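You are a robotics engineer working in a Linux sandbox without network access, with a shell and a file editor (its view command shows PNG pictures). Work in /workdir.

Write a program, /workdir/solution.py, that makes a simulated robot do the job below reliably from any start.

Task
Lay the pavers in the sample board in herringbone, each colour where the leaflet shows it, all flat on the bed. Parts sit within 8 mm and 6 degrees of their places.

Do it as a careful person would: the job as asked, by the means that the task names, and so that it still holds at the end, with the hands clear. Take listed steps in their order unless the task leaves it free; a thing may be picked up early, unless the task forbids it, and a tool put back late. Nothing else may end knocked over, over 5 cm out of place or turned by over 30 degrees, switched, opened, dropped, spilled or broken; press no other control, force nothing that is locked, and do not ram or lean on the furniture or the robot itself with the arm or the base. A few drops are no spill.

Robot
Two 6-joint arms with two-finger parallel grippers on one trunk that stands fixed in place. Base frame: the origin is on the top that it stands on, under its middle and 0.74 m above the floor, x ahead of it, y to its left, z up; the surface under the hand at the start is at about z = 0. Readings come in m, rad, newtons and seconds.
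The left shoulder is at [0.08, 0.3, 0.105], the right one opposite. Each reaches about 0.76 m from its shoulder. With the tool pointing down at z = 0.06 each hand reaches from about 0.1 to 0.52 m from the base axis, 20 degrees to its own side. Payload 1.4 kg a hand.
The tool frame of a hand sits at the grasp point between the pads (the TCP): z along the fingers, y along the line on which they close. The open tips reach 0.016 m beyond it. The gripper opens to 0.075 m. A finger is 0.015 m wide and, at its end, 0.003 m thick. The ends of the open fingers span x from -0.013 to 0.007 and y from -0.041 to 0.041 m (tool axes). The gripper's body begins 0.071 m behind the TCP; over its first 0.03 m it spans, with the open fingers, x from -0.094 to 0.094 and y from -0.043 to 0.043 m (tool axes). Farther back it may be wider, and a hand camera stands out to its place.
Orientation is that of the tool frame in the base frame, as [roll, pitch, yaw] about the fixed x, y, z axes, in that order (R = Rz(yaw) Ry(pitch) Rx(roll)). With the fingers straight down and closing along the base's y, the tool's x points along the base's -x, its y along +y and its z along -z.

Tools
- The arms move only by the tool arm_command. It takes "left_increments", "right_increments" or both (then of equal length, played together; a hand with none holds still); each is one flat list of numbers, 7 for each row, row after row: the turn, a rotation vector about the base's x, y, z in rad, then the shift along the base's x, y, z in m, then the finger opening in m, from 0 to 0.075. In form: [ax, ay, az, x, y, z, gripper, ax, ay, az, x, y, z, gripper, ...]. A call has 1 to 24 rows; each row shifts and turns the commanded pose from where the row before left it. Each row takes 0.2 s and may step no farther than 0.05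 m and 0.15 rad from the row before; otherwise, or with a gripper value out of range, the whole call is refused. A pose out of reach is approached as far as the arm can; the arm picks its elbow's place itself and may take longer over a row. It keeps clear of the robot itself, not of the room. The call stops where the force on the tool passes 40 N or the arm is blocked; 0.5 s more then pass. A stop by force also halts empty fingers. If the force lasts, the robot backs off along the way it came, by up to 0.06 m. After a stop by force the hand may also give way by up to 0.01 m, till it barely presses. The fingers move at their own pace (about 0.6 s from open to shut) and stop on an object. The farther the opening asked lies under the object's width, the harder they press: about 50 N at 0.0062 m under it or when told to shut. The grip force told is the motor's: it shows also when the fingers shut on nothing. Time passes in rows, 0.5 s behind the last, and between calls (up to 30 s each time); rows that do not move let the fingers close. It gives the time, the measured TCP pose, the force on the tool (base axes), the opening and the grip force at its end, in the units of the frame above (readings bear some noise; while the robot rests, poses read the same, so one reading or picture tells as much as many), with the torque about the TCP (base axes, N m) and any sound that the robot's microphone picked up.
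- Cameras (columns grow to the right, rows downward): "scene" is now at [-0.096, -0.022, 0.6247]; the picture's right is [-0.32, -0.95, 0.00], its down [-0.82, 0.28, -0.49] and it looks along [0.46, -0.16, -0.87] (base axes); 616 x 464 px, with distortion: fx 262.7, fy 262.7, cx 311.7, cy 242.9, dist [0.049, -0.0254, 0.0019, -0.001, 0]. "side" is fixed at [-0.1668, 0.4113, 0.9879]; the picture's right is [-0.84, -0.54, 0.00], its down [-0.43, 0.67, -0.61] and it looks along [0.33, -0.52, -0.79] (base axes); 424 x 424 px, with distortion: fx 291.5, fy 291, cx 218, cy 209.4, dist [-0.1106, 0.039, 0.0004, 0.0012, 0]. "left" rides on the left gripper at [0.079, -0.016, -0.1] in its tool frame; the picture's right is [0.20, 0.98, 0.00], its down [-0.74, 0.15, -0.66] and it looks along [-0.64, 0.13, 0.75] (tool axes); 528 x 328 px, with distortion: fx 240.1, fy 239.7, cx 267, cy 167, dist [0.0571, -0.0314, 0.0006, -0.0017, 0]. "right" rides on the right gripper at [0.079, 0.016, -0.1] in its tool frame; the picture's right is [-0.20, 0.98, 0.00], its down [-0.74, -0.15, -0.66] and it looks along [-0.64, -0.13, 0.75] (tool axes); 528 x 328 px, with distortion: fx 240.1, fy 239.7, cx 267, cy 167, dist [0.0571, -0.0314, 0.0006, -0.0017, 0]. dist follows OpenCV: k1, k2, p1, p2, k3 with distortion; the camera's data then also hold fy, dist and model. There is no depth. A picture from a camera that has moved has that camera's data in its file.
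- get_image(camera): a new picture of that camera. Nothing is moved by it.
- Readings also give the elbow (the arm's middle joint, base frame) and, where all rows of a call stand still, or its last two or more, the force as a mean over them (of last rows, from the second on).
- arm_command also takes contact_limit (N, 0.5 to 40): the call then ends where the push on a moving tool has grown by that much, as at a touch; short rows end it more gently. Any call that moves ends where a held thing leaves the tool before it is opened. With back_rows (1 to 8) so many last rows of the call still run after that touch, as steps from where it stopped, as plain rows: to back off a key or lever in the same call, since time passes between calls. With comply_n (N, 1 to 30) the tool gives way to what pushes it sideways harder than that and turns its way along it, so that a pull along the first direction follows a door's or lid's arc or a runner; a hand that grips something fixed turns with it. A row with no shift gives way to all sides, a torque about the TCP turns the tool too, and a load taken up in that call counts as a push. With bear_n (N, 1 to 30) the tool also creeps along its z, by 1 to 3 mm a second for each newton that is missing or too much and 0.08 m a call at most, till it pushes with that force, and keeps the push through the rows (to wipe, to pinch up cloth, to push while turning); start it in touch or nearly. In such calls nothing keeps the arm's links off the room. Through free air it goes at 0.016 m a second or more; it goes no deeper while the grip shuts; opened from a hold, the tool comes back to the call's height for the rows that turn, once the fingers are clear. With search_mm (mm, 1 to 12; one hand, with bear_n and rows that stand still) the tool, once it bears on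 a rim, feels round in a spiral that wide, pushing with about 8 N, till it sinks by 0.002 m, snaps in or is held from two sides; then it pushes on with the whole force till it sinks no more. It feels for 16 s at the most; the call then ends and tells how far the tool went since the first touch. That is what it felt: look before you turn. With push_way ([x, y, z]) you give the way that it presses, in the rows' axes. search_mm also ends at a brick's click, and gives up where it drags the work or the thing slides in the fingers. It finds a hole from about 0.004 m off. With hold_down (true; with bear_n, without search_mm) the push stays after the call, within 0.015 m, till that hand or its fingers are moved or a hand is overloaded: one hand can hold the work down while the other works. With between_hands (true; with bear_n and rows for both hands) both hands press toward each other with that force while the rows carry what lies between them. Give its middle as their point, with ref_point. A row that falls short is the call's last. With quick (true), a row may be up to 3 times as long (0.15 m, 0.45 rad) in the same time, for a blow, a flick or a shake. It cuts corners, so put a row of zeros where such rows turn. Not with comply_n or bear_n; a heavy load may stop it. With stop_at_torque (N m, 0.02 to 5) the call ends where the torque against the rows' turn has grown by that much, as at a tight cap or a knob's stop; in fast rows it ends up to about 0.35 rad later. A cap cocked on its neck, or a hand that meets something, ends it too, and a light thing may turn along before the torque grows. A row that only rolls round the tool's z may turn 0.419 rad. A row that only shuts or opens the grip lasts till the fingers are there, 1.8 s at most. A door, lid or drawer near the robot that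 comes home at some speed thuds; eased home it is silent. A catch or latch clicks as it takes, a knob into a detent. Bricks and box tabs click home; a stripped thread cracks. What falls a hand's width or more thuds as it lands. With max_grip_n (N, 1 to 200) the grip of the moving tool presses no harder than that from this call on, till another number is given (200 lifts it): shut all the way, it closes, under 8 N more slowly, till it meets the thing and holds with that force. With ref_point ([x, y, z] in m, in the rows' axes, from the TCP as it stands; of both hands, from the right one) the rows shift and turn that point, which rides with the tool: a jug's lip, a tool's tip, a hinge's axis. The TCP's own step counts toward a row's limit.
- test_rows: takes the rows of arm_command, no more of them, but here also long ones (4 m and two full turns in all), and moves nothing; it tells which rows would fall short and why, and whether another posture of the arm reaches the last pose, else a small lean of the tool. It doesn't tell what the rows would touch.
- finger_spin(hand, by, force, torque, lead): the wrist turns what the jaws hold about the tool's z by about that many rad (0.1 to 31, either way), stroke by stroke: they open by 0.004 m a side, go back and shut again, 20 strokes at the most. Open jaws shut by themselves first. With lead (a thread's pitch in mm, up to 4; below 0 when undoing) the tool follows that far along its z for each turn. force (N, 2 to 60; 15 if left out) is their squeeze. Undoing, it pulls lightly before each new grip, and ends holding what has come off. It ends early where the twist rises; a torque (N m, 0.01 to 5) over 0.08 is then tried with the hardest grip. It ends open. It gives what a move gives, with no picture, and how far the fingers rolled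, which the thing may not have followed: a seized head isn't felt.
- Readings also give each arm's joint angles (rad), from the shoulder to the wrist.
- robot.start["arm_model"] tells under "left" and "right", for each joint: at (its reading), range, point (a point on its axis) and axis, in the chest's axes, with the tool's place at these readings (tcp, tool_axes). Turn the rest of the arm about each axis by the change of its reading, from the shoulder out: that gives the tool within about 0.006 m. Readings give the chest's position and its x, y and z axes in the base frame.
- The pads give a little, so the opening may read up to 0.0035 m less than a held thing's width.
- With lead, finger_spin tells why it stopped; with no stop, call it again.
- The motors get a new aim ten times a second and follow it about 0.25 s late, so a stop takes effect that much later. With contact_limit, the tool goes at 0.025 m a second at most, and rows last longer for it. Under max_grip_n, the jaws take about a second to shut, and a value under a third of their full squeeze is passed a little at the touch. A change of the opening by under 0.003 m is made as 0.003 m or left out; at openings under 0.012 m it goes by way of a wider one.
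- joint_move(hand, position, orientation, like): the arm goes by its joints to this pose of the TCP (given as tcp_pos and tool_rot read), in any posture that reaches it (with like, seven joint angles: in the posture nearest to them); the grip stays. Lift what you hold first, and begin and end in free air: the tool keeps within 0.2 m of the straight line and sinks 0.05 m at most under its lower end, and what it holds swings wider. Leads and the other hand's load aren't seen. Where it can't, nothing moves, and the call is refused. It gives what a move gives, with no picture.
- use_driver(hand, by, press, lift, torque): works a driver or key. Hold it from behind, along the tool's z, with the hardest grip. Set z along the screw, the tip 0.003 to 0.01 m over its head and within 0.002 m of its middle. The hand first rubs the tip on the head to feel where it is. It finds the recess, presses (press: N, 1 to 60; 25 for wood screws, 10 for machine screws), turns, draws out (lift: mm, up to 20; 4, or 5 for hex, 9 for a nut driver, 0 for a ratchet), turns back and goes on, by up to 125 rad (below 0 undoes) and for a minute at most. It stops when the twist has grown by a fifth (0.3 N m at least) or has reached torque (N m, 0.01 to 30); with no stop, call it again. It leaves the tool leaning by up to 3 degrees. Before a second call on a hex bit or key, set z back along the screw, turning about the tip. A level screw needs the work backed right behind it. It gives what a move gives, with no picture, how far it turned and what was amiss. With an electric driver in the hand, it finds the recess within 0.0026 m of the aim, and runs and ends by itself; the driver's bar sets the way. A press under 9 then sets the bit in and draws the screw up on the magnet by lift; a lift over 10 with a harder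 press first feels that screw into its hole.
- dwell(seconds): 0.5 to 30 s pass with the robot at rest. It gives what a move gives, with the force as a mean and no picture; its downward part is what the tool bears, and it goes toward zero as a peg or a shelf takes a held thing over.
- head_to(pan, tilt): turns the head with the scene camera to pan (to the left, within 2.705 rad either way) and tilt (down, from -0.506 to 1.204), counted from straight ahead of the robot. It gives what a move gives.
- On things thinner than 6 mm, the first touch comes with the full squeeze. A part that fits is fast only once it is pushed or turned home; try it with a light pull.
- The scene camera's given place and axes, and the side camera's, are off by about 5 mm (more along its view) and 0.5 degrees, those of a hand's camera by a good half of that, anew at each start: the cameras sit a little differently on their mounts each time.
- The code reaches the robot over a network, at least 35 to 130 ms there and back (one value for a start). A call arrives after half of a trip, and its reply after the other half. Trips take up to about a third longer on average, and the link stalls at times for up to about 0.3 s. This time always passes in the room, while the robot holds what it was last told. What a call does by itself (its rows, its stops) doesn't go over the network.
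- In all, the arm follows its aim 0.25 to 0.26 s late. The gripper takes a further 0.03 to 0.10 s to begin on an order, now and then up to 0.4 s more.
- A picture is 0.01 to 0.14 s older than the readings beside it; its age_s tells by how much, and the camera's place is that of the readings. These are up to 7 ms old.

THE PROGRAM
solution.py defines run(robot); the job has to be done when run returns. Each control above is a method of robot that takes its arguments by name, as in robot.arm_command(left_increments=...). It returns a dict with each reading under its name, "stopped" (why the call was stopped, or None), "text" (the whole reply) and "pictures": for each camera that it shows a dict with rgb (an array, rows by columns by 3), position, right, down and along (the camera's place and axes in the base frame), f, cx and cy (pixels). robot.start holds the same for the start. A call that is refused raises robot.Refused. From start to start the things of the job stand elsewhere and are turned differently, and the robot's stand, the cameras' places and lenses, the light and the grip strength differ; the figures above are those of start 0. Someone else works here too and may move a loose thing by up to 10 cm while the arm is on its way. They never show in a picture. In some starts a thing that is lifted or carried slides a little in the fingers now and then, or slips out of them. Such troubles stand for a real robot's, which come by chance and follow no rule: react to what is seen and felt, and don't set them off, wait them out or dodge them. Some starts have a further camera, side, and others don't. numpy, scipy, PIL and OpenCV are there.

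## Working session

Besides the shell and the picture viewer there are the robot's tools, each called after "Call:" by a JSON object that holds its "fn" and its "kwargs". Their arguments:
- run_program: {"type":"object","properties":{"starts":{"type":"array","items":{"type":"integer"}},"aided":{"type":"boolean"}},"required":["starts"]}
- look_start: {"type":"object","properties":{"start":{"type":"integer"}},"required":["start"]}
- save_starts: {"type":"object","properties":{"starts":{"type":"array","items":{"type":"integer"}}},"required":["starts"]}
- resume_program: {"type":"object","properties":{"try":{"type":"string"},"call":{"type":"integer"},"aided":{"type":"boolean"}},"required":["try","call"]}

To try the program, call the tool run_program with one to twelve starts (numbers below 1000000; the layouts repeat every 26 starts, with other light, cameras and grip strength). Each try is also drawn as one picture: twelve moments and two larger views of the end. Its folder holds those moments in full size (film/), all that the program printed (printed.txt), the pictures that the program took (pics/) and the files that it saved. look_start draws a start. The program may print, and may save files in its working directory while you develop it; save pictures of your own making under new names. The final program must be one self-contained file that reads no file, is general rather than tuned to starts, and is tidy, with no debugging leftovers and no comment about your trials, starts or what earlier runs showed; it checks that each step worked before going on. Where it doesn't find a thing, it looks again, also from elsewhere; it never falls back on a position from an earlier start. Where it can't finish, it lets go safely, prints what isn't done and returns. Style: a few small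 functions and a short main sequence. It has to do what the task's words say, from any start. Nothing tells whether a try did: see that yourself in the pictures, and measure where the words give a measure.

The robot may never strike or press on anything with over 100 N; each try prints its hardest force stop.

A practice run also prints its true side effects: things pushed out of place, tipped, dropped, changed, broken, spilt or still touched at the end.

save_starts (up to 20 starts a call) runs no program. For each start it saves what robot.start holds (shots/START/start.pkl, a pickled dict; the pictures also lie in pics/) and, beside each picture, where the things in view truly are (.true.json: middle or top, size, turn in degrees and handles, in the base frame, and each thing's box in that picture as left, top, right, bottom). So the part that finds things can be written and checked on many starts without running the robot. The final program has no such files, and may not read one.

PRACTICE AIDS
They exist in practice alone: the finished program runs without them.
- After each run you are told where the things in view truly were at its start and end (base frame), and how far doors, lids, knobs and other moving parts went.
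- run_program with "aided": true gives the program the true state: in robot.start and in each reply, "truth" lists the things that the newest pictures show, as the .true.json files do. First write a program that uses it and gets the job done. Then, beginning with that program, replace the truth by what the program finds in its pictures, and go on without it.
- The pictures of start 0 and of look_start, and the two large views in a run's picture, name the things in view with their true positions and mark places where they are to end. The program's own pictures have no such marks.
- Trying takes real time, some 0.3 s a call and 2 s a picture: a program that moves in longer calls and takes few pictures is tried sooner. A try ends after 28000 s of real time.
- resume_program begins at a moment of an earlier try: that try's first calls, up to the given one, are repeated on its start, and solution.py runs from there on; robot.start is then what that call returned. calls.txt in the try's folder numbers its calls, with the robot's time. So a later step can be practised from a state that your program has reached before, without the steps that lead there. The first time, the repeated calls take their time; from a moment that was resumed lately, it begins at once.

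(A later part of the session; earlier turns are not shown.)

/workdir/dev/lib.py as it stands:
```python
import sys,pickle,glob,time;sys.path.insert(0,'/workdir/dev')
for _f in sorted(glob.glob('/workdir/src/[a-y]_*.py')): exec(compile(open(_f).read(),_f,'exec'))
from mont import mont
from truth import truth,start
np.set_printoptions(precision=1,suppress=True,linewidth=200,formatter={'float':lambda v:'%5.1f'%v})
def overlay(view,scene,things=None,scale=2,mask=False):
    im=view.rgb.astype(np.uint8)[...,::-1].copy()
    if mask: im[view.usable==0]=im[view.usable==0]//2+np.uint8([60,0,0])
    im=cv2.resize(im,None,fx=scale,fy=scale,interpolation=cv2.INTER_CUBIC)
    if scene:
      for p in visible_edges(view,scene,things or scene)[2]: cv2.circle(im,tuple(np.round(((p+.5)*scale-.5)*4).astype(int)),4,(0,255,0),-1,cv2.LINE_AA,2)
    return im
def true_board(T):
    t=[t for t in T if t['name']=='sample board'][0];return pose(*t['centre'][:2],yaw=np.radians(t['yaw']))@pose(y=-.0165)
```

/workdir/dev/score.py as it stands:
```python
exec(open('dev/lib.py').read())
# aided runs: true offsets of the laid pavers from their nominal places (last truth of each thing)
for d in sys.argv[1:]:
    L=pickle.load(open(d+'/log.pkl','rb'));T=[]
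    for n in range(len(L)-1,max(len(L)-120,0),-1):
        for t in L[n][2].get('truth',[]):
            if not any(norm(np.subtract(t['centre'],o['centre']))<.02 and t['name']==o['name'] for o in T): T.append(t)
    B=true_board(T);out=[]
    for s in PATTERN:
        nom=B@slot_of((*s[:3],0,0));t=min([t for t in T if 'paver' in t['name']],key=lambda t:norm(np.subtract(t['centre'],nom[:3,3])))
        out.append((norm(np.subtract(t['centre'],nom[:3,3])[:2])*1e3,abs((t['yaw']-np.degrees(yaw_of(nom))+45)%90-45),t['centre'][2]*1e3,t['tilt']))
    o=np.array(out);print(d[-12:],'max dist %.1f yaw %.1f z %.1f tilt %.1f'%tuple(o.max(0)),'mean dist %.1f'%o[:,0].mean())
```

View /workdir/runs/029_start300/film.png

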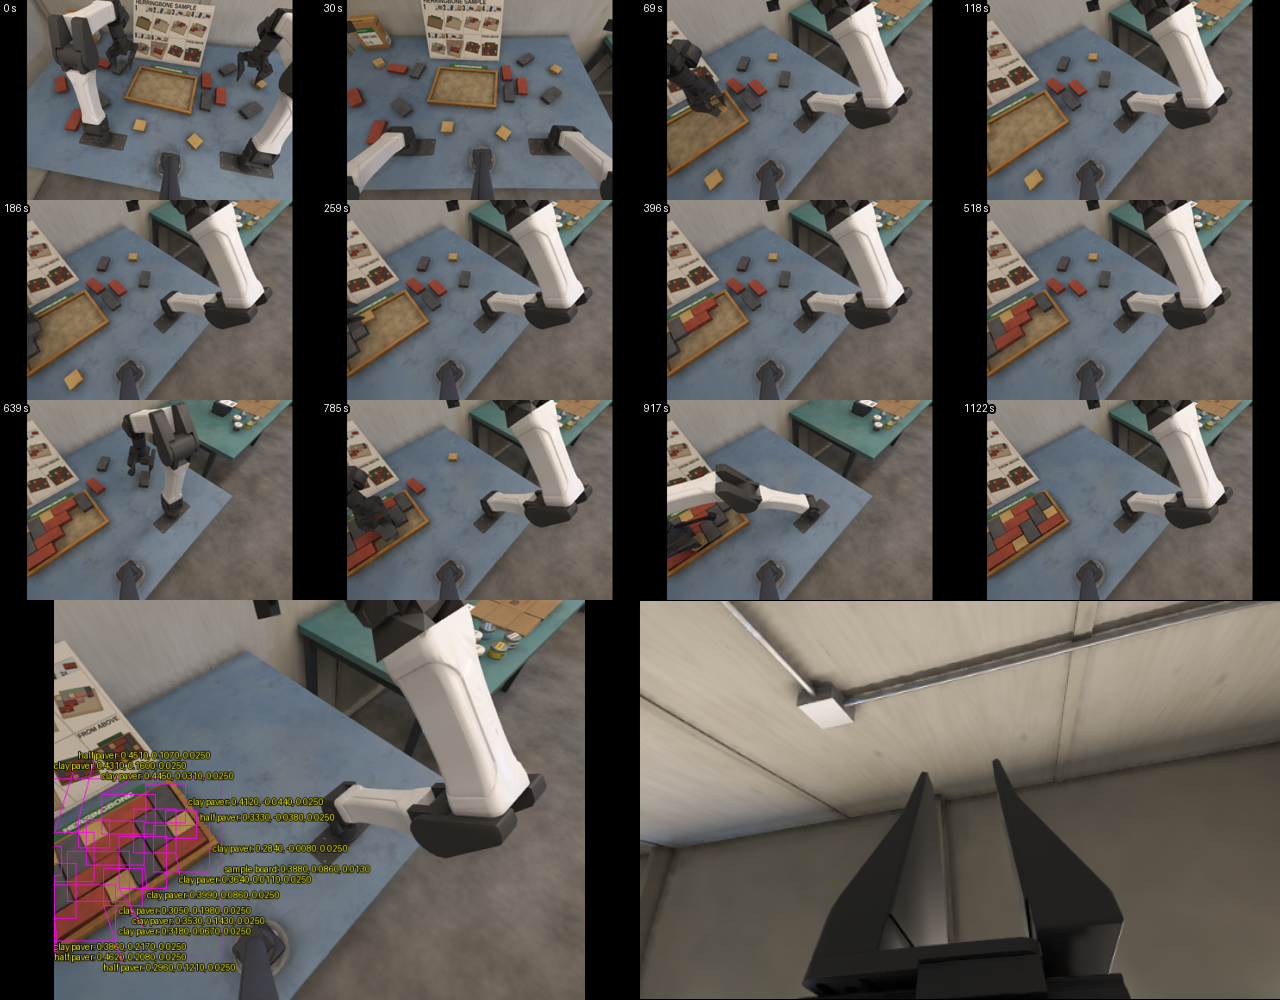

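Call:
{"fn": "run_program", "kwargs": {"starts": [312,313,314,315,316,317,318,319,320,321,322,323], "aided": true}}

```text
start 312: the program ran to its end; ended at 1350 s after 973 calls; force stops 0; side effects: none; picture: runs/030_start312/film.png
truly, at the start (base frame, m): sample board middle [0.332, -0.264, 0.013], turned -89.0 degrees; clay paver middle [0.109, 0.116, 0.013], turned -75.0 degrees; clay paver middle [0.292, -0.546, 0.013], turned -3.0 degrees; clay paver middle [0.363, 0.022, 0.013], turned 29.0 degrees; clay paver middle [0.455, -0.494, 0.013], turned -8.0 degrees; clay paver middle [0.045, -0.122, 0.013], turned -117.0 degrees; clay paver middle [0.018, -0.523, 0.013], turned 82.0 degrees; clay paver middle [0.561, 0.102, 0.013], turned 111.0 degrees; clay paver middle [0.303, -0.634, 0.013], turned -22.0 degrees; clay paver middle [0.505, 0.216, 0.013], turned 162.0 degrees; clay paver middle [0.533, -0.602, 0.013], turned 177.0 degrees; half paver middle [0.141, -0.199, 0.013], turned 62.0 degrees; half paver middle [0.4, -0.772, 0.013], turned -75.0 degrees; half paver middle [0.231, 0.066, 0.013], turned 87.0 degrees; half paver middle [0.504, -0.691, 0.013], turned 14.0 degrees; box of joint sand middle [0.668, 0.31, 0.085], turned -81.0 degrees
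truly, at the end (base frame, m): sample board middle [0.332, -0.264, 0.013], turned -89.0 degrees; clay paver middle [0.292, -0.213, 0.025], turned -87.0 degrees; clay paver middle [0.394, -0.312, 0.025], turned -90.0 degrees; clay paver middle [0.344, -0.264, 0.025], turned -90.0 degrees; clay paver middle [0.236, -0.164, 0.025], turned 91.0 degrees; clay paver middle [0.242, -0.367, 0.025], turned 91.0 degrees; clay paver middle [0.312, -0.135, 0.025], turned -178.0 degrees; clay paver middle [0.318, -0.34, 0.025], turned -179.0 degrees; clay paver middle [0.367, -0.185, 0.025], turned 2.0 degrees; clay paver middle [0.371, -0.391, 0.025], turned 1.0 degrees; clay paver middle [0.266, -0.29, 0.025], turned -179.0 degrees; half paver middle [0.294, -0.394, 0.025], turned 0.0 degrees; half paver middle [0.394, -0.236, 0.025], turned -89.0 degrees; half paver middle [0.39, -0.134, 0.025], turned 91.0 degrees; half paver middle [0.239, -0.24, 0.025], turned 91.0 degrees
cpu 119; 24:survey 14 + 0; 131:slid [ -5.4  -1.7]; 161:push; 171:recover True; 173:push; 199:recover True; 371:slid [ -3.6  -0.4]; 451:slid [ -4.6  -2.3]; 521:push; 547:recover True; 629:push; 650:recover True; 705:slid [ -4.0  -0.4]; 738:push; 762:recover True; 814:refused; 817:refused; 819:refused; 820:refused; 881:STOP  the held thing left the tool; the commanded pose is now the; 886:recover True

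start 313: the program ran to its end; ended at 1405 s after 1052 calls; force stops 0; side effects: none; picture: runs/030_start313/film.png
truly, at the start (base frame, m): sample board middle [0.368, -0.247, 0.013], turned 177.0 degrees; clay paver middle [0.377, 0.121, 0.013], turned -22.0 degrees; clay paver middle [0.346, -0.541, 0.013], turned -164.0 degrees; clay paver middle [0.492, -0.025, 0.013], turned 95.0 degrees; clay paver middle [0.457, -0.439, 0.013], turned -3.0 degrees; clay paver middle [0.207, 0.259, 0.013], turned -107.0 degrees; clay paver middle [0.131, -0.552, 0.013], turned 0.0 degrees; clay paver middle [0.114, -0.01, 0.013], turned 76.0 degrees; clay paver middle [0.261, -0.673, 0.013], turned -30.0 degrees; clay paver middle [0.365, 0.347, 0.013], turned 151.0 degrees; clay paver middle [0.577, -0.532, 0.013], turned -26.0 degrees; half paver middle [0.308, -0.018, 0.013], turned -156.0 degrees; half paver middle [0.243, -0.45, 0.013], turned -50.0 degrees; half paver middle [0.517, 0.25, 0.013], turned -83.0 degrees; half paver middle [0.51, -0.707, 0.013], turned 11.0 degrees; box of joint sand middle [0.718, 0.36, 0.085], turned -81.0 degrees
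truly, at the end (base frame, m): sample board middle [0.368, -0.247, 0.013], turned 177.0 degrees; clay paver middle [0.424, -0.209, 0.025], turned -2.0 degrees; clay paver middle [0.316, -0.307, 0.025], turned 177.0 degrees; clay paver middle [0.368, -0.257, 0.025], turned 176.0 degrees; clay paver middle [0.269, -0.15, 0.025], turned -2.0 degrees; clay paver middle [0.472, -0.157, 0.025], turned 177.0 degrees; clay paver middle [0.499, -0.235, 0.025], turned -93.0 degrees; clay paver middle [0.289, -0.227, 0.025], turned -92.0 degrees; clay paver middle [0.443, -0.286, 0.025], turned -93.0 degrees; clay paver middle [0.237, -0.276, 0.025], turned 87.0 degrees; clay paver middle [0.344, -0.179, 0.025], turned 87.0 degrees; half paver middle [0.391, -0.31, 0.025], turned 86.0 degrees; half paver middle [0.495, -0.312, 0.025], turned -93.0 degrees; half paver middle [0.395, -0.154, 0.025], turned 87.0 degrees; half paver middle [0.24, -0.199, 0.025], turned 178.0 degrees
cpu 96; 24:survey 14 + 0; 303:STOP  the held thing left the tool; the commanded pose is now the; 308:recover True; 368:right hand row 4 (row 4: the arm would meet the robot's body; shor; 368:pick failed; 373:recover True; 557:slid [ -4.4  -1.1]; 630:right hand row 2 (row 2: the arm would meet the robot's body; shor; 630:pick failed; 635:recover True; 636:refused; 661:slid [ -8.3  -3.3]; 723:push; 744:recover True; 767:survey 4 + 10; 796:slid [ -4.6  -0.7]; 904:push; 933:recover True; 982:push; 1003:recover True

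start 314: the program ran to its end; ended at 1241 s after 923 calls; force stops 0; side effects: none; picture: runs/030_start314/film.png
truly, at the start (base frame, m): sample board middle [0.408, -0.313, 0.013], turned -91.0 degrees; clay paver middle [0.14, 0.026, 0.013], turned -93.0 degrees; clay paver middle [0.327, -0.779, 0.013], turned 70.0 degrees; clay paver middle [0.311, 0.153, 0.013], turned -138.0 degrees; clay paver middle [0.529, -0.542, 0.013], turned 17.0 degrees; clay paver middle [0.518, 0.039, 0.013], turned -29.0 degrees; clay paver middle [0.301, -0.597, 0.013], turned 64.0 degrees; clay paver middle [0.308, 0.035, 0.013], turned -30.0 degrees; clay paver middle [0.194, -0.362, 0.013], turned -70.0 degrees; clay paver middle [0.49, -0.076, 0.013], turned 2.0 degrees; clay paver middle [0.566, -0.689, 0.013], turned 49.0 degrees; half paver middle [0.101, -0.164, 0.013], turned -104.0 degrees; half paver middle [0.423, -0.612, 0.013], turned -60.0 degrees; half paver middle [0.548, 0.133, 0.013], turned 2.0 degrees; half paver middle [0.118, -0.686, 0.013], turned 86.0 degrees; box of joint sand middle [0.718, 0.26, 0.085], turned -81.0 degrees
truly, at the end (base frame, m): sample board middle [0.408, -0.313, 0.013], turned -91.0 degrees; clay paver middle [0.469, -0.363, 0.025], turned -91.0 degrees; clay paver middle [0.317, -0.208, 0.025], turned -91.0 degrees; clay paver middle [0.418, -0.31, 0.025], turned 89.0 degrees; clay paver middle [0.314, -0.415, 0.025], turned -91.0 degrees; clay paver middle [0.368, -0.258, 0.025], turned 88.0 degrees; clay paver middle [0.446, -0.235, 0.025], turned 179.0 degrees; clay paver middle [0.395, -0.183, 0.025], turned 179.0 degrees; clay paver middle [0.391, -0.39, 0.025], turned -1.0 degrees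; clay paver middle [0.44, -0.442, 0.025], turned 0.0 degrees; clay paver middle [0.34, -0.337, 0.025], turned 179.0 degrees; half paver middle [0.364, -0.442, 0.025], turned -91.0 degrees; half paver middle [0.469, -0.287, 0.025], turned -1.0 degrees; half paver middle [0.317, -0.285, 0.025], turned 89.0 degrees; half paver middle [0.473, -0.185, 0.025], turned -1.0 degrees
cpu 93; 24:survey 14 + 0; 294:slid [ -3.1  -1.0]; 404:END -28; 490:push; 512:recover True; 605:push; 629:recover True; 652:survey 4 + 10; 654:push; 675:recover True; 698:survey 4 + 10

start 315: the program ran to its end; ended at 1188 s after 927 calls; force stops 0; side effects: none; picture: runs/030_start315/film.png
truly, at the start (base frame, m): sample board middle [0.377, 0.016, 0.013], turned 179.0 degrees; clay paver middle [0.263, 0.256, 0.013], turned 164.0 degrees; clay paver middle [0.338, -0.261, 0.013], turned 106.0 degrees; clay paver middle [0.307, 0.512, 0.013], turned 59.0 degrees; clay paver middle [0.457, -0.222, 0.013], turned 24.0 degrees; clay paver middle [0.596, 0.304, 0.013], turned -151.0 degrees; clay paver middle [0.196, -0.426, 0.013], turned 180.0 degrees; clay paver middle [0.253, 0.372, 0.013], turned -15.0 degrees; clay paver middle [0.345, -0.469, 0.013], turned -134.0 degrees; clay paver middle [0.442, 0.297, 0.013], turned 32.0 degrees; clay paver middle [0.589, -0.341, 0.013], turned -179.0 degrees; half paver middle [0.076, 0.114, 0.013], turned 123.0 degrees; half paver middle [0.219, -0.339, 0.013], turned 39.0 degrees; half paver middle [0.433, 0.471, 0.013], turned 73.0 degrees; half paver middle [0.525, -0.43, 0.013], turned 151.0 degrees; leaflet middle [0.689, 0.01, 0.133], turned -88.0 degrees
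truly, at the end (base frame, m): sample board middle [0.377, 0.016, 0.013], turned 179.0 degrees; clay paver middle [0.48, 0.107, 0.025], turned 178.0 degrees; clay paver middle [0.325, -0.045, 0.025], turned -1.0 degrees; clay paver middle [0.432, 0.055, 0.025], turned -4.0 degrees; clay paver middle [0.38, 0.006, 0.025], turned -3.0 degrees; clay paver middle [0.275, 0.112, 0.025], turned 179.0 degrees; clay paver middle [0.3, 0.034, 0.025], turned -89.0 degrees; clay paver middle [0.508, 0.03, 0.025], turned -92.0 degrees; clay paver middle [0.455, -0.022, 0.025], turned -93.0 degrees; clay paver middle [0.246, -0.018, 0.025], turned -92.0 degrees; clay paver middle [0.353, 0.085, 0.025], turned 89.0 degrees; half paver middle [0.249, 0.058, 0.025], turned -2.0 degrees; half paver middle [0.504, -0.046, 0.025], turned -2.0 degrees; half paver middle [0.404, 0.109, 0.025], turned -92.0 degrees; half paver middle [0.402, -0.045, 0.025], turned 178.0 degrees
cpu 78; 24:survey 14 + 0; 84:lower: lost 0.0496; 84:insert False; 87:lower: lost 0.0496; 87:insert False; 90:lower: lost 0.0496; 90:insert False; 92:lay failed; 129:survey 13 + 1; 135:pick failed; 140:recover True; 190:not seated; 196:not seated; 196:nudge; 224:recover True; 488:insert False; 505:left hand  row 1 (row 1: the arm can't take that pose from this po; 650:END -28; 830:insert False; 856:push; 877:recover True

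start 316: the program ran to its end; ended at 1154 s after 882 calls; force stops 0; side effects: none; picture: runs/030_start316/film.png
truly, at the start (base frame, m): sample board middle [0.402, 0.18, 0.013], turned 91.0 degrees; clay paver middle [0.26, 0.469, 0.013], turned 9.0 degrees; clay paver middle [0.572, -0.277, 0.013], turned 179.0 degrees; clay paver middle [0.34, 0.652, 0.013], turned -31.0 degrees; clay paver middle [0.405, -0.044, 0.013], turned 1.0 degrees; clay paver middle [0.212, 0.629, 0.013], turned 81.0 degrees; clay paver middle [0.166, 0.186, 0.013], turned 173.0 degrees; clay paver middle [0.437, 0.523, 0.013], turned 17.0 degrees; clay paver middle [0.328, -0.226, 0.013], turned 14.0 degrees; clay paver middle [0.444, 0.429, 0.013], turned -5.0 degrees; clay paver middle [0.549, -0.166, 0.013], turned -12.0 degrees; half paver middle [0.212, 0.349, 0.013], turned 37.0 degrees; half paver middle [0.058, 0.133, 0.013], turned -138.0 degrees; half paver middle [0.552, 0.513, 0.013], turned -13.0 degrees; half paver middle [0.099, 0.03, 0.013], turned -174.0 degrees; leaflet middle [0.672, 0.142, 0.133], turned -95.0 degrees
truly, at the end (base frame, m): sample board middle [0.402, 0.18, 0.013], turned 91.0 degrees; clay paver middle [0.339, 0.229, 0.025], turned 92.0 degrees; clay paver middle [0.494, 0.284, 0.025], turned 91.0 degrees; clay paver middle [0.442, 0.129, 0.025], turned -88.0 degrees; clay paver middle [0.497, 0.078, 0.025], turned -89.0 degrees; clay paver middle [0.391, 0.176, 0.025], turned -89.0 degrees; clay paver middle [0.362, 0.309, 0.025], turned -178.0 degrees; clay paver middle [0.42, 0.051, 0.025], turned 1.0 degrees; clay paver middle [0.419, 0.258, 0.025], turned 1.0 degrees; clay paver middle [0.367, 0.1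, 0.025], turned 1.0 degrees; clay paver middle [0.467, 0.207, 0.025], turned 1.0 degrees; half paver middle [0.341, 0.152, 0.025], turned 2.0 degrees; half paver middle [0.343, 0.049, 0.025], turned -179.0 degrees; half paver middle [0.442, 0.311, 0.025], turned 92.0 degrees; half paver middle [0.496, 0.157, 0.025], turned -88.0 degrees
cpu 63; 24:survey 14 + 0; 325:slid [ -4.2  -0.3]; 327:slid [ -5.0  -0.2]; 544:slid [  4.2   3.1]; 691:slid [  3.3   4.2]; 710:pick failed; 715:recover True; 717:push; 741:recover True; 806:END -28

start 317: the program ran to its end; ended at 1222 s after 882 calls; force stops 0; side effects: none; picture: runs/030_start317/film.png
truly, at the start (base frame, m): sample board middle [0.31, -0.292, 0.013], turned 7.0 degrees; clay paver middle [0.299, -0.059, 0.013], turned -4.0 degrees; clay paver middle [0.328, -0.628, 0.013], turned 1.0 degrees; clay paver middle [0.356, 0.163, 0.013], turned -178.0 degrees; clay paver middle [0.461, -0.555, 0.013], turned -15.0 degrees; clay paver middle [0.607, 0.002, 0.013], turned 39.0 degrees; clay paver middle [0.114, -0.523, 0.013], turned 8.0 degrees; clay paver middle [0.398, 0.066, 0.013], turned 2.0 degrees; clay paver middle [0.31, -0.528, 0.013], turned 166.0 degrees; clay paver middle [0.446, -0.036, 0.013], turned -135.0 degrees; clay paver middle [0.331, -0.757, 0.013], turned 55.0 degrees; half paver middle [0.077, -0.132, 0.013], turned -4.0 degrees; half paver middle [0.214, -0.523, 0.013], turned 0.0 degrees; half paver middle [0.586, 0.142, 0.013], turned -128.0 degrees; half paver middle [0.51, -0.732, 0.013], turned 165.0 degrees; leaflet middle [0.652, -0.385, 0.133], turned -91.0 degrees
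truly, at the end (base frame, m): sample board middle [0.31, -0.292, 0.013], turned 7.0 degrees; clay paver middle [0.351, -0.225, 0.025], turned 6.0 degrees; clay paver middle [0.306, -0.281, 0.025], turned 7.0 degrees; clay paver middle [0.26, -0.34, 0.025], turned -173.0 degrees; clay paver middle [0.217, -0.395, 0.025], turned 7.0 degrees; clay paver middle [0.422, -0.372, 0.025], turned 7.0 degrees; clay paver middle [0.182, -0.323, 0.025], turned -83.0 degrees; clay paver middle [0.344, -0.355, 0.025], turned -83.0 degrees; clay paver middle [0.228, -0.267, 0.025], turned -83.0 degrees; clay paver middle [0.433, -0.243, 0.025], turned -83.0 degrees; clay paver middle [0.388, -0.298, 0.025], turned 97.0 degrees; half paver middle [0.275, -0.234, 0.025], turned 7.0 degrees; half paver middle [0.175, -0.247, 0.025], turned -83.0 degrees; half paver middle [0.293, -0.387, 0.025], turned 96.0 degrees; half paver middle [0.442, -0.319, 0.025], turned -173.0 degrees
cpu 79; 24:survey 14 + 0; 219:slid [ -5.0  -1.3]; 378:refused; 594:push; 615:recover True; 670:STOP  the held thing left the tool; the commanded pose is now the; 675:recover True; 718:push; 738:recover True; 740:push; 764:recover True; 810:push; 833:recover True

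start 318: the program ran to its end; ended at 983 s after 754 calls; force stops 0; side effects: none; picture: runs/030_start318/film.png
truly, at the start (base frame, m): sample board middle [0.26, 0.013, 0.013], turned -88.0 degrees; clay paver middle [0.491, -0.071, 0.013], turned 18.0 degrees; clay paver middle [0.327, -0.375, 0.013], turned 62.0 degrees; clay paver middle [0.508, 0.403, 0.013], turned 134.0 degrees; clay paver middle [0.46, -0.189, 0.013], turned 94.0 degrees; clay paver middle [0.583, 0.283, 0.013], turned 170.0 degrees; clay paver middle [0.319, -0.248, 0.013], turned -17.0 degrees; clay paver middle [0.176, 0.279, 0.013], turned 118.0 degrees; clay paver middle [0.198, -0.373, 0.013], turned -156.0 degrees; clay paver middle [0.506, 0.094, 0.013], turned 159.0 degrees; clay paver middle [0.55, -0.341, 0.013], turned 101.0 degrees; half paver middle [0.343, 0.348, 0.013], turned -162.0 degrees; half paver middle [0.371, -0.478, 0.013], turned -89.0 degrees; half paver middle [0.43, 0.529, 0.013], turned -76.0 degrees; half paver middle [0.617, -0.471, 0.013], turned 119.0 degrees; leaflet middle [0.687, -0.032, 0.133], turned -89.0 degrees
truly, at the end (base frame, m): sample board middle [0.26, 0.013, 0.013], turned -88.0 degrees; clay paver middle [0.164, 0.112, 0.025], turned 92.0 degrees; clay paver middle [0.324, -0.038, 0.025], turned 93.0 degrees; clay paver middle [0.217, 0.065, 0.025], turned 92.0 degrees; clay paver middle [0.27, 0.012, 0.025], turned 92.0 degrees; clay paver middle [0.171, -0.092, 0.025], turned 91.0 degrees; clay paver middle [0.292, 0.088, 0.025], turned 2.0 degrees; clay paver middle [0.195, -0.016, 0.025], turned 2.0 degrees; clay paver middle [0.301, -0.116, 0.025], turned -178.0 degrees; clay paver middle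 [0.241, 0.142, 0.025], turned -179.0 degrees; clay paver middle [0.249, -0.066, 0.025], turned -177.0 degrees; half paver middle [0.322, 0.039, 0.025], turned 92.0 degrees; half paver middle [0.166, 0.033, 0.025], turned -88.0 degrees; half paver middle [0.319, 0.145, 0.025], turned -88.0 degrees; half paver middle [0.223, -0.118, 0.025], turned 93.0 degrees
cpu 53; 24:survey 14 + 0; 102:slid [ -4.1   3.2]; 602:push; 627:recover True; 673:END -28

start 319: the program ran to its end; ended at 1114 s after 852 calls; force stops 0; side effects: none; picture: runs/030_start319/film.png
truly, at the start (base frame, m): sample board middle [0.398, 0.099, 0.013], turned 86.0 degrees; clay paver middle [0.174, 0.072, 0.013], turned -20.0 degrees; clay paver middle [0.166, -0.333, 0.013], turned 78.0 degrees; clay paver middle [0.195, 0.457, 0.013], turned -100.0 degrees; clay paver middle [0.548, -0.337, 0.013], turned 25.0 degrees; clay paver middle [0.592, 0.383, 0.013], turned -39.0 degrees; clay paver middle [0.167, -0.071, 0.013], turned -102.0 degrees; clay paver middle [0.475, 0.375, 0.013], turned -85.0 degrees; clay paver middle [0.309, -0.348, 0.013], turned -21.0 degrees; clay paver middle [0.393, 0.606, 0.013], turned -176.0 degrees; clay paver middle [0.416, -0.223, 0.013], turned 116.0 degrees; half paver middle [0.166, 0.215, 0.013], turned 40.0 degrees; half paver middle [0.263, -0.237, 0.013], turned 150.0 degrees; half paver middle [0.445, 0.486, 0.013], turned 124.0 degrees; half paver middle [0.441, -0.33, 0.013], turned -32.0 degrees
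truly, at the end (base frame, m): sample board middle [0.398, 0.099, 0.013], turned 86.0 degrees; clay paver middle [0.34, 0.153, 0.025], turned -94.0 degrees; clay paver middle [0.5, 0.194, 0.025], turned 85.0 degrees; clay paver middle [0.389, 0.101, 0.025], turned 85.0 degrees; clay paver middle [0.437, 0.043, 0.025], turned 86.0 degrees; clay paver middle [0.483, -0.011, 0.025], turned 85.0 degrees; clay paver middle [0.355, 0.026, 0.025], turned -4.0 degrees; clay paver middle [0.371, 0.231, 0.025], turned 176.0 degrees; clay paver middle [0.405, -0.032, 0.025], turned -5.0 degrees; clay paver middle [0.418, 0.175, 0.025], turned 175.0 degrees; clay paver middle [0.468, 0.12, 0.025], turned -5.0 degrees; half paver middle [0.489, 0.066, 0.025], turned 85.0 degrees; half paver middle [0.326, -0.025, 0.025], turned 176.0 degrees; half paver middle [0.45, 0.225, 0.025], turned -5.0 degrees; half paver middle [0.334, 0.078, 0.025], turned -4.0 degrees
cpu 79; 24:survey 14 + 0; 47:STOP  the held thing left the tool; the commanded pose is now the; 59:recover True; 161:pick failed; 166:recover True; 417:push; 438:recover True; 750:push; 772:recover True; 825:slid [ -3.4  -1.0]

start 320: the program ran to its end; ended at 1126 s after 858 calls; force stops 0; side effects: none; picture: runs/030_start320/film.png
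truly, at the start (base frame, m): sample board middle [0.395, -0.192, 0.013], turned -92.0 degrees; clay paver middle [0.208, 0.238, 0.013], turned 45.0 degrees; clay paver middle [0.156, -0.494, 0.013], turned 33.0 degrees; clay paver middle [0.312, 0.048, 0.013], turned 9.0 degrees; clay paver middle [0.474, -0.433, 0.013], turned -3.0 degrees; clay paver middle [0.604, 0.133, 0.013], turned 141.0 degrees; clay paver middle [0.291, -0.488, 0.013], turned 14.0 degrees; clay paver middle [0.338, 0.139, 0.013], turned 1.0 degrees; clay paver middle [0.14, -0.657, 0.013], turned -61.0 degrees; clay paver middle [0.473, 0.072, 0.013], turned 8.0 degrees; clay paver middle [0.56, -0.558, 0.013], turned 50.0 degrees; half paver middle [0.106, 0.022, 0.013], turned 20.0 degrees; half paver middle [0.214, -0.386, 0.013], turned -6.0 degrees; half paver middle [0.346, 0.273, 0.013], turned -120.0 degrees; half paver middle [0.348, -0.669, 0.013], turned -157.0 degrees; leaflet middle [0.659, -0.242, 0.133], turned -88.0 degrees
truly, at the end (base frame, m): sample board middle [0.395, -0.192, 0.013], turned -92.0 degrees; clay paver middle [0.304, -0.084, 0.025], turned -92.0 degrees; clay paver middle [0.407, -0.193, 0.025], turned -93.0 degrees; clay paver middle [0.456, -0.244, 0.025], turned -92.0 degrees; clay paver middle [0.358, -0.137, 0.025], turned 88.0 degrees; clay paver middle [0.299, -0.29, 0.025], turned -92.0 degrees; clay paver middle [0.381, -0.062, 0.025], turned -2.0 degrees; clay paver middle [0.425, -0.321, 0.025], turned -1.0 degrees; clay paver middle [0.435, -0.117, 0.025], turned -2.0 degrees; clay paver middle [0.376, -0.269, 0.025], turned 179.0 degrees; clay paver middle [0.326, -0.215, 0.025], turned -2.0 degrees; half paver middle [0.303, -0.16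, 0.025], turned 88.0 degrees; half paver middle [0.461, -0.067, 0.025], turned 88.0 degrees; half paver middle [0.349, -0.318, 0.025], turned 89.0 degrees; half paver middle [0.459, -0.168, 0.025], turned 88.0 degrees
cpu 62; 24:survey 14 + 0; 550:push; 573:recover True; 643:slid [  4.4  -2.3]; 752:push; 774:recover True

start 321: the program ran to its end; ended at 1361 s after 986 calls; force stops 0; side effects: none; picture: runs/030_start321/film.png
truly, at the start (base frame, m): sample board middle [0.33, -0.156, 0.013], turned -88.0 degrees; clay paver middle [0.126, -0.015, 0.013], turned -110.0 degrees; clay paver middle [0.095, -0.486, 0.013], turned 100.0 degrees; clay paver middle [0.269, 0.229, 0.013], turned -143.0 degrees; clay paver middle [0.431, -0.467, 0.013], turned 2.0 degrees; clay paver middle [0.591, 0.096, 0.013], turned 70.0 degrees; clay paver middle [0.3, -0.414, 0.013], turned -115.0 degrees; clay paver middle [0.236, 0.102, 0.013], turned 0.0 degrees; clay paver middle [0.221, -0.623, 0.013], turned -43.0 degrees; clay paver middle [0.417, 0.274, 0.013], turned -150.0 degrees; clay paver middle [0.577, -0.57, 0.013], turned 77.0 degrees; half paver middle [0.136, 0.116, 0.013], turned 18.0 degrees; half paver middle [0.068, -0.155, 0.013], turned 102.0 degrees; half paver middle [0.356, 0.119, 0.013], turned -26.0 degrees; half paver middle [0.342, -0.651, 0.013], turned 22.0 degrees; leaflet middle [0.608, -0.252, 0.133], turned -93.0 degrees
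truly, at the end (base frame, m): sample board middle [0.33, -0.156, 0.013], turned -88.0 degrees; clay paver middle [0.34, -0.153, 0.025], turned -88.0 degrees; clay paver middle [0.233, -0.057, 0.025], turned -88.0 degrees; clay paver middle [0.288, -0.104, 0.025], turned 91.0 degrees; clay paver middle [0.394, -0.201, 0.025], turned 92.0 degrees; clay paver middle [0.241, -0.26, 0.025], turned 92.0 degrees; clay paver middle [0.363, -0.076, 0.025], turned -178.0 degrees; clay paver middle [0.312, -0.026, 0.025], turned 2.0 degrees; clay paver middle [0.371, -0.284, 0.025], turned 1.0 degrees; clay paver middle [0.316, -0.235, 0.025], turned 2.0 degrees; clay paver middle [0.264, -0.183, 0.025], turned 2.0 degrees; half paver middle [0.39, -0.125, 0.025], turned -88.0 degrees; half paver middle [0.293, -0.286, 0.025], turned 3.0 degrees; half paver middle [0.236, -0.134, 0.025], turned 92.0 degrees; half paver middle [0.388, -0.024, 0.025], turned 92.0 degrees
cpu 94; 24:survey 14 + 0; 123:not seated; 129:not seated; 129:nudge; 162:recover True; 319:STOP  the held thing left the tool; the commanded pose is now the; 324:recover True; 499:STOP  the held thing left the tool; the commanded pose is now the; 504:recover True; 600:STOP  the held thing left the tool; the commanded pose is now the; 605:recover True; 662:push; 684:recover True; 784:refused; 870:push; 893:recover True; 958:slid [ -3.8  -1.0]

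start 322: the program ran to its end; ended at 1615 s after 1109 calls; force stops 0; side effects: none; picture: runs/030_start322/film.png
truly, at the start (base frame, m): sample board middle [0.363, 0.219, 0.013], turned -90.0 degrees; clay paver middle [0.358, 0.451, 0.013], turned -2.0 degrees; clay paver middle [0.358, -0.241, 0.013], turned 174.0 degrees; clay paver middle [0.366, 0.72, 0.013], turned -94.0 degrees; clay paver middle [0.318, -0.052, 0.013], turned -4.0 degrees; clay paver middle [0.674, 0.492, 0.013], turned -47.0 degrees; clay paver middle [0.12, 0.166, 0.013], turned -132.0 degrees; clay paver middle [0.333, 0.558, 0.013], turned 5.0 degrees; clay paver middle [0.195, -0.22, 0.013], turned -175.0 degrees; clay paver middle [0.155, 0.6, 0.013], turned -8.0 degrees; clay paver middle [0.519, -0.094, 0.013], turned -61.0 degrees; half paver middle [0.518, 0.484, 0.013], turned -118.0 degrees; half paver middle [0.173, -0.02, 0.013], turned 33.0 degrees; half paver middle [0.467, 0.625, 0.013], turned 89.0 degrees; half paver middle [0.598, -0.235, 0.013], turned 19.0 degrees
truly, at the end (base frame, m): sample board middle [0.363, 0.219, 0.013], turned -90.0 degrees; clay paver middle [0.424, 0.167, 0.025], turned -90.0 degrees; clay paver middle [0.319, 0.269, 0.025], turned 90.0 degrees; clay paver middle [0.268, 0.323, 0.025], turned 90.0 degrees; clay paver middle [0.374, 0.218, 0.025], turned -91.0 degrees; clay paver middle [0.269, 0.117, 0.025], turned 90.0 degrees; clay paver middle [0.295, 0.193, 0.025], turned 0.0 degrees; clay paver middle [0.398, 0.089, 0.025], turned 179.0 degrees; clay paver middle [0.397, 0.296, 0.025], turned -177.0 degrees; clay paver middle [0.349, 0.142, 0.025], turned 180.0 degrees; half paver middle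 [0.425, 0.244, 0.025], turned -179.0 degrees; half paver middle [0.425, 0.349, 0.025], turned -90.0 degrees; half paver middle [0.322, 0.091, 0.025], turned -1.0 degrees; half paver middle [0.268, 0.245, 0.025], turned -90.0 degrees
cpu 213; 24:survey 14 + 0; 52:slid [ -4.6  -2.3]; 136:STOP  the held thing left the tool; the commanded pose is now the; 142:not seated; 142:nudge; 171:recover True; 328:STOP  the held thing left the tool; the commanded pose is now the; 333:recover True; 426:STOP  the held thing left the tool; the commanded pose is now the; 431:recover True; 487:slid [ -5.2  -1.5]; 514:pick failed; 523:recover True; 525:push; 549:recover True; 572:slid [ -5.6  -0.9]; 597:push; 621:recover True; 707:refused; 710:push; 729:recover True; 780:push; 801:recover True; 817:STOP  the held thing left the tool; the commanded pose is now the; 817:heard thud; 822:recover True; 897:push; 920:recover True; 967:push; 988:recover True; 990:END 28; 1039:STOP  the held thing left the tool; the commanded pose is now the; 1048:recover True; 1058:pick failed; 1067:recover True

start 323: the program ran to its end; ended at 1068 s after 789 calls; force stops 0; side effects: none; picture: runs/030_start323/film.png
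truly, at the start (base frame, m): sample board middle [0.386, -0.228, 0.013], turned -88.0 degrees; clay paver middle [0.334, 0.025, 0.013], turned -12.0 degrees; clay paver middle [0.206, -0.479, 0.013], turned -123.0 degrees; clay paver middle [0.21, 0.168, 0.013], turned 132.0 degrees; clay paver middle [0.57, -0.539, 0.013], turned 162.0 degrees; clay paver middle [0.531, 0.165, 0.013], turned -165.0 degrees; clay paver middle [0.322, -0.475, 0.013], turned 0.0 degrees; clay paver middle [0.111, 0.005, 0.013], turned -72.0 degrees; clay paver middle [0.335, -0.638, 0.013], turned -62.0 degrees; clay paver middle [0.469, 0.01, 0.013], turned 7.0 degrees; clay paver middle [0.419, -0.747, 0.013], turned -5.0 degrees; half paver middle [0.179, -0.343, 0.013], turned 52.0 degrees; half paver middle [0.424, -0.508, 0.013], turned 112.0 degrees; half paver middle [0.419, 0.236, 0.013], turned 16.0 degrees; half paver middle [0.186, -0.686, 0.013], turned -78.0 degrees; box of joint sand middle [0.718, 0.31, 0.085], turned -81.0 degrees
truly, at the end (base frame, m): sample board middle [0.386, -0.228, 0.013], turned -88.0 degrees; clay paver middle [0.396, -0.225, 0.025], turned -88.0 degrees; clay paver middle [0.449, -0.275, 0.025], turned 92.0 degrees; clay paver middle [0.342, -0.177, 0.025], turned 92.0 degrees; clay paver middle [0.298, -0.336, 0.025], turned 92.0 degrees; clay paver middle [0.289, -0.129, 0.025], turned 93.0 degrees; clay paver middle [0.365, -0.099, 0.025], turned 2.0 degrees; clay paver middle [0.427, -0.355, 0.025], turned -178.0 degrees; clay paver middle [0.417, -0.147, 0.025], turned 3.0 degrees; clay paver middle [0.373, -0.307, 0.025], turned -178.0 degrees; clay paver middle [0.318, -0.257, 0.025], turned 2.0 degrees; half paver middle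 [0.351, -0.358, 0.025], turned -89.0 degrees; half paver middle [0.441, -0.096, 0.025], turned 92.0 degrees; half paver middle [0.293, -0.205, 0.025], turned -88.0 degrees; half paver middle [0.446, -0.197, 0.025], turned 2.0 degrees
cpu 61; 24:survey 14 + 0; 529:push; 554:recover True; 712:push; 733:recover True
```

```bash
cd /workdir; python dev/score.py runs/030_start3*; tail -30 runs/030_start322/trace.txt | cut -c1-230
```

```text
030_start312 max dist 3.8 yaw 2.0 z 25.0 tilt 0.0 mean dist 2.3
030_start313 max dist 4.9 yaw 1.0 z 25.0 tilt 0.0 mean dist 2.3
030_start314 max dist 3.2 yaw 1.0 z 25.0 tilt 0.0 mean dist 1.9
030_start315 max dist 3.4 yaw 3.0 z 25.0 tilt 0.0 mean dist 1.7
030_start316 max dist 4.1 yaw 1.0 z 25.0 tilt 0.0 mean dist 1.8
030_start317 max dist 3.7 yaw 1.0 z 25.0 tilt 0.0 mean dist 2.4
030_start318 max dist 4.3 yaw 1.0 z 25.0 tilt 0.0 mean dist 2.3
030_start319 max dist 3.2 yaw 1.0 z 25.0 tilt 0.0 mean dist 1.5
030_start320 max dist 4.0 yaw 1.0 z 25.0 tilt 0.0 mean dist 2.2
030_start321 max dist 4.9 yaw 1.0 z 25.0 tilt 0.0 mean dist 2.2
030_start322 max dist 2.7 yaw 3.0 z 25.0 tilt 0.0 mean dist 1.4
030_start323 max dist 3.3 yaw 1.0 z 25.0 tilt 0.0 mean dist 2.0
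1088 1585.8   align held [  0.0   0.0   0.0   0.0   0.0  -0.0] 0.89 sd [  0.0   0.0   0.0   0.0   0.0   0.0]
1088 1585.8   align held [ -0.1  -0.1   0.2   0.1   0.4   0.1] 0.89 sd [  0.1   0.1   0.2   0.3   0.3   0.1]
1088 1585.8   align cam [  0.7  -0.4  -0.0  -0.1   0.1  -0.2] 0.84 0.00 0.00 0.00 0.00 0.69 0.83 0.66 0.00 0.00 0.72 0.92 0.00 0.85 sd [  0.4   0.2   0.4   0.2   0.2   0.1]
1088 1585.8 lower 48 err [ -1.1   1.2  49.5   0.7  -0.9   0.4] miss 1.7 aim [106.5 -79.1] lag [6, -29, 8, -3, -4, -10]
1089 1588.0   go True tip [270.0 114.5  55.4] err [ -0.5  -0.0   0.1] F [-0.9, -0.4, -1.3]
1090 1588.0   align held [  0.0   0.0   0.0  -0.0   0.0   0.0] 0.89 sd [  0.0   0.0   0.0   0.0   0.0   0.0]
1090 1588.0   align held [ -0.1  -0.1   0.2   0.1   0.4   0.1] 0.89 sd [  0.1   0.1   0.3   0.3   0.3   0.1]
1090 1588.0   align cam [ -0.1   0.7  -0.5  -0.1   0.0  -0.0] 0.90 0.00 0.00 0.00 0.00 0.72 0.89 0.81 0.00 0.00 0.72 0.88 0.00 0.88 sd [  0.3   0.2   0.3   0.1   0.1   0.1]
1090 1588.0 lower 42 err [  0.2   0.2  42.3  -0.3  -0.5   0.2] miss 0.3 aim [106.3 -78.3] lag [6, 10, 2, 2, -1, -12]
1091 1590.1   go True tip [273.3 117.1  49.6] err [  0.4  -0.2   0.2] F [-1.7, 0.2, -0.2]
1092 1590.1   align held [ -0.0   0.0   0.0   0.0  -0.0   0.0] 0.90 sd [  0.0   0.0   0.0   0.0   0.0   0.0]
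1092 1590.1   align held [ -0.1  -0.0   0.1   0.1   0.2   0.0] 0.90 sd [  0.1   0.1   0.2   0.3   0.3   0.1]
1092 1590.1   align cam [ -0.2  -0.2  -0.2   0.1   0.1   0.0] 0.91 0.00 0.00 0.00 0.00 0.80 0.86 0.77 0.00 0.00 0.75 0.92 0.00 0.86 sd [  0.3   0.2   0.3   0.1   0.1   0.1]
1092 1590.1 lower 36 err [  0.4   0.2  36.2  -0.5  -0.2   0.0] miss 0.4 aim [103.6 -76.0] lag [8, 9, 4, 1, -1, -12]
1093 1592.2   go True tip [273.4 117.3  44.3] err [  0.5  -0.1   0.9] F [0.2, -0.6, -1.5]
1094 1592.2   align held [  0.0   0.0   0.0  -0.0   0.0   0.0] 0.85 sd [  0.0   0.0   0.0   0.0   0.0   0.0]
1094 1592.2   align held [ -0.3  -0.2   0.4   0.1   0.4   0.0] 0.88 sd [  0.2   0.1   0.3   0.3   0.3   0.1]
1094 1592.2   align cam [ -0.0  -0.0   0.1   0.0   0.0  -0.0] 0.92 0.00 0.00 0.00 0.00 0.87 0.87 0.81 0.00 0.00 0.75 0.92 0.00 0.85 sd [  0.3   0.2   0.3   0.1   0.1   0.1]
1094 1592.2 lower 30 err [  0.1   0.5  30.6  -0.6  -0.3  -0.0] miss 0.4 aim [103.5 -76.0] lag [6, 5, 12, -6, 0, -10]
1095 1594.1   go True tip [272.4 117.0  37.2] err [  0.8   0.3  -1.5] F [0.2, 0.5, -1.1]
1096 1594.1   align held [  0.0   0.0   0.0  -0.0   0.0  -0.0] 0.84 sd [  0.0   0.0   0.0   0.0   0.0   0.0]
1096 1594.1   align held [ -0.3  -0.1   0.3   0.1   0.4   0.0] 0.87 sd [  0.2   0.1   0.3   0.3   0.3   0.1]
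1096 1594.1   align cam [  0.2  -0.1  -0.1   0.0   0.0  -0.1] 0.91 0.00 0.00 0.00 0.00 0.87 0.85 0.77 0.00 0.00 0.79 0.92 0.00 0.86 sd [  0.3   0.1   0.3   0.1   0.1   0.1]
1096 1594.1 lower 25 err [ -0.4   0.7  23.7  -0.9  -0.8   0.1] miss 0.6 aim [104.1 -77.3] lag [2, 3, 8, 0, 3, -7]
1101 1599.6   align cam [  0.0   0.2   0.2  -0.1  -0.3  -0.1] 0.63 0.00 0.00 0.00 0.00 0.57 0.74 0.64 0.00 0.00 0.71 0.92 0.00 0.66 0.66 sd [  0.3   0.2   0.3   0.1   0.2   0.1]
1104 1605.4   go True tip [272.4 118.4  37.0] err [  0.4   1.6   2.3] F [0.2, 0.0, 3.1]
1105 1605.4   align cam [  1.5   0.5  -0.6   0.2   0.3   0.1] 0.64 0.00 0.00 0.00 0.00 0.37 0.85 0.72 0.00 0.00 0.78 0.92 0.00 0.82 0.66 sd [  0.3   0.1   0.2   0.1   0.1   0.1]
1105 1605.4   feel [272.0 116.8  33.0] at [272.9 120.0  35.7] [0.2, 0.0, 3.1]
1107 1608.7 tamp True -1.3 [0.2, 0.0, 3.1] true(0.269,0.117,0.025,90,tilt 0)
1107 1608.7 laid True -1.1,2.0,0.3 | 0.4,3.3,1.8 | 0.1,-1.1,2.7 | 1.0,2.1,0.4 | 0.4,0.9,-0.1 | 1.5,1.4,-0.3 | 1.1,-0.3,-0.2 | 2.0,-0.7,0.0 | -0.6,0.2,-0.0 | 0.3,2.6,-0.1 | 1.1,0.0,-0.2 | -0.1,0.2,-0.2 | -0.2,2.8,-0.6 | -0.2,0.9,-0
```

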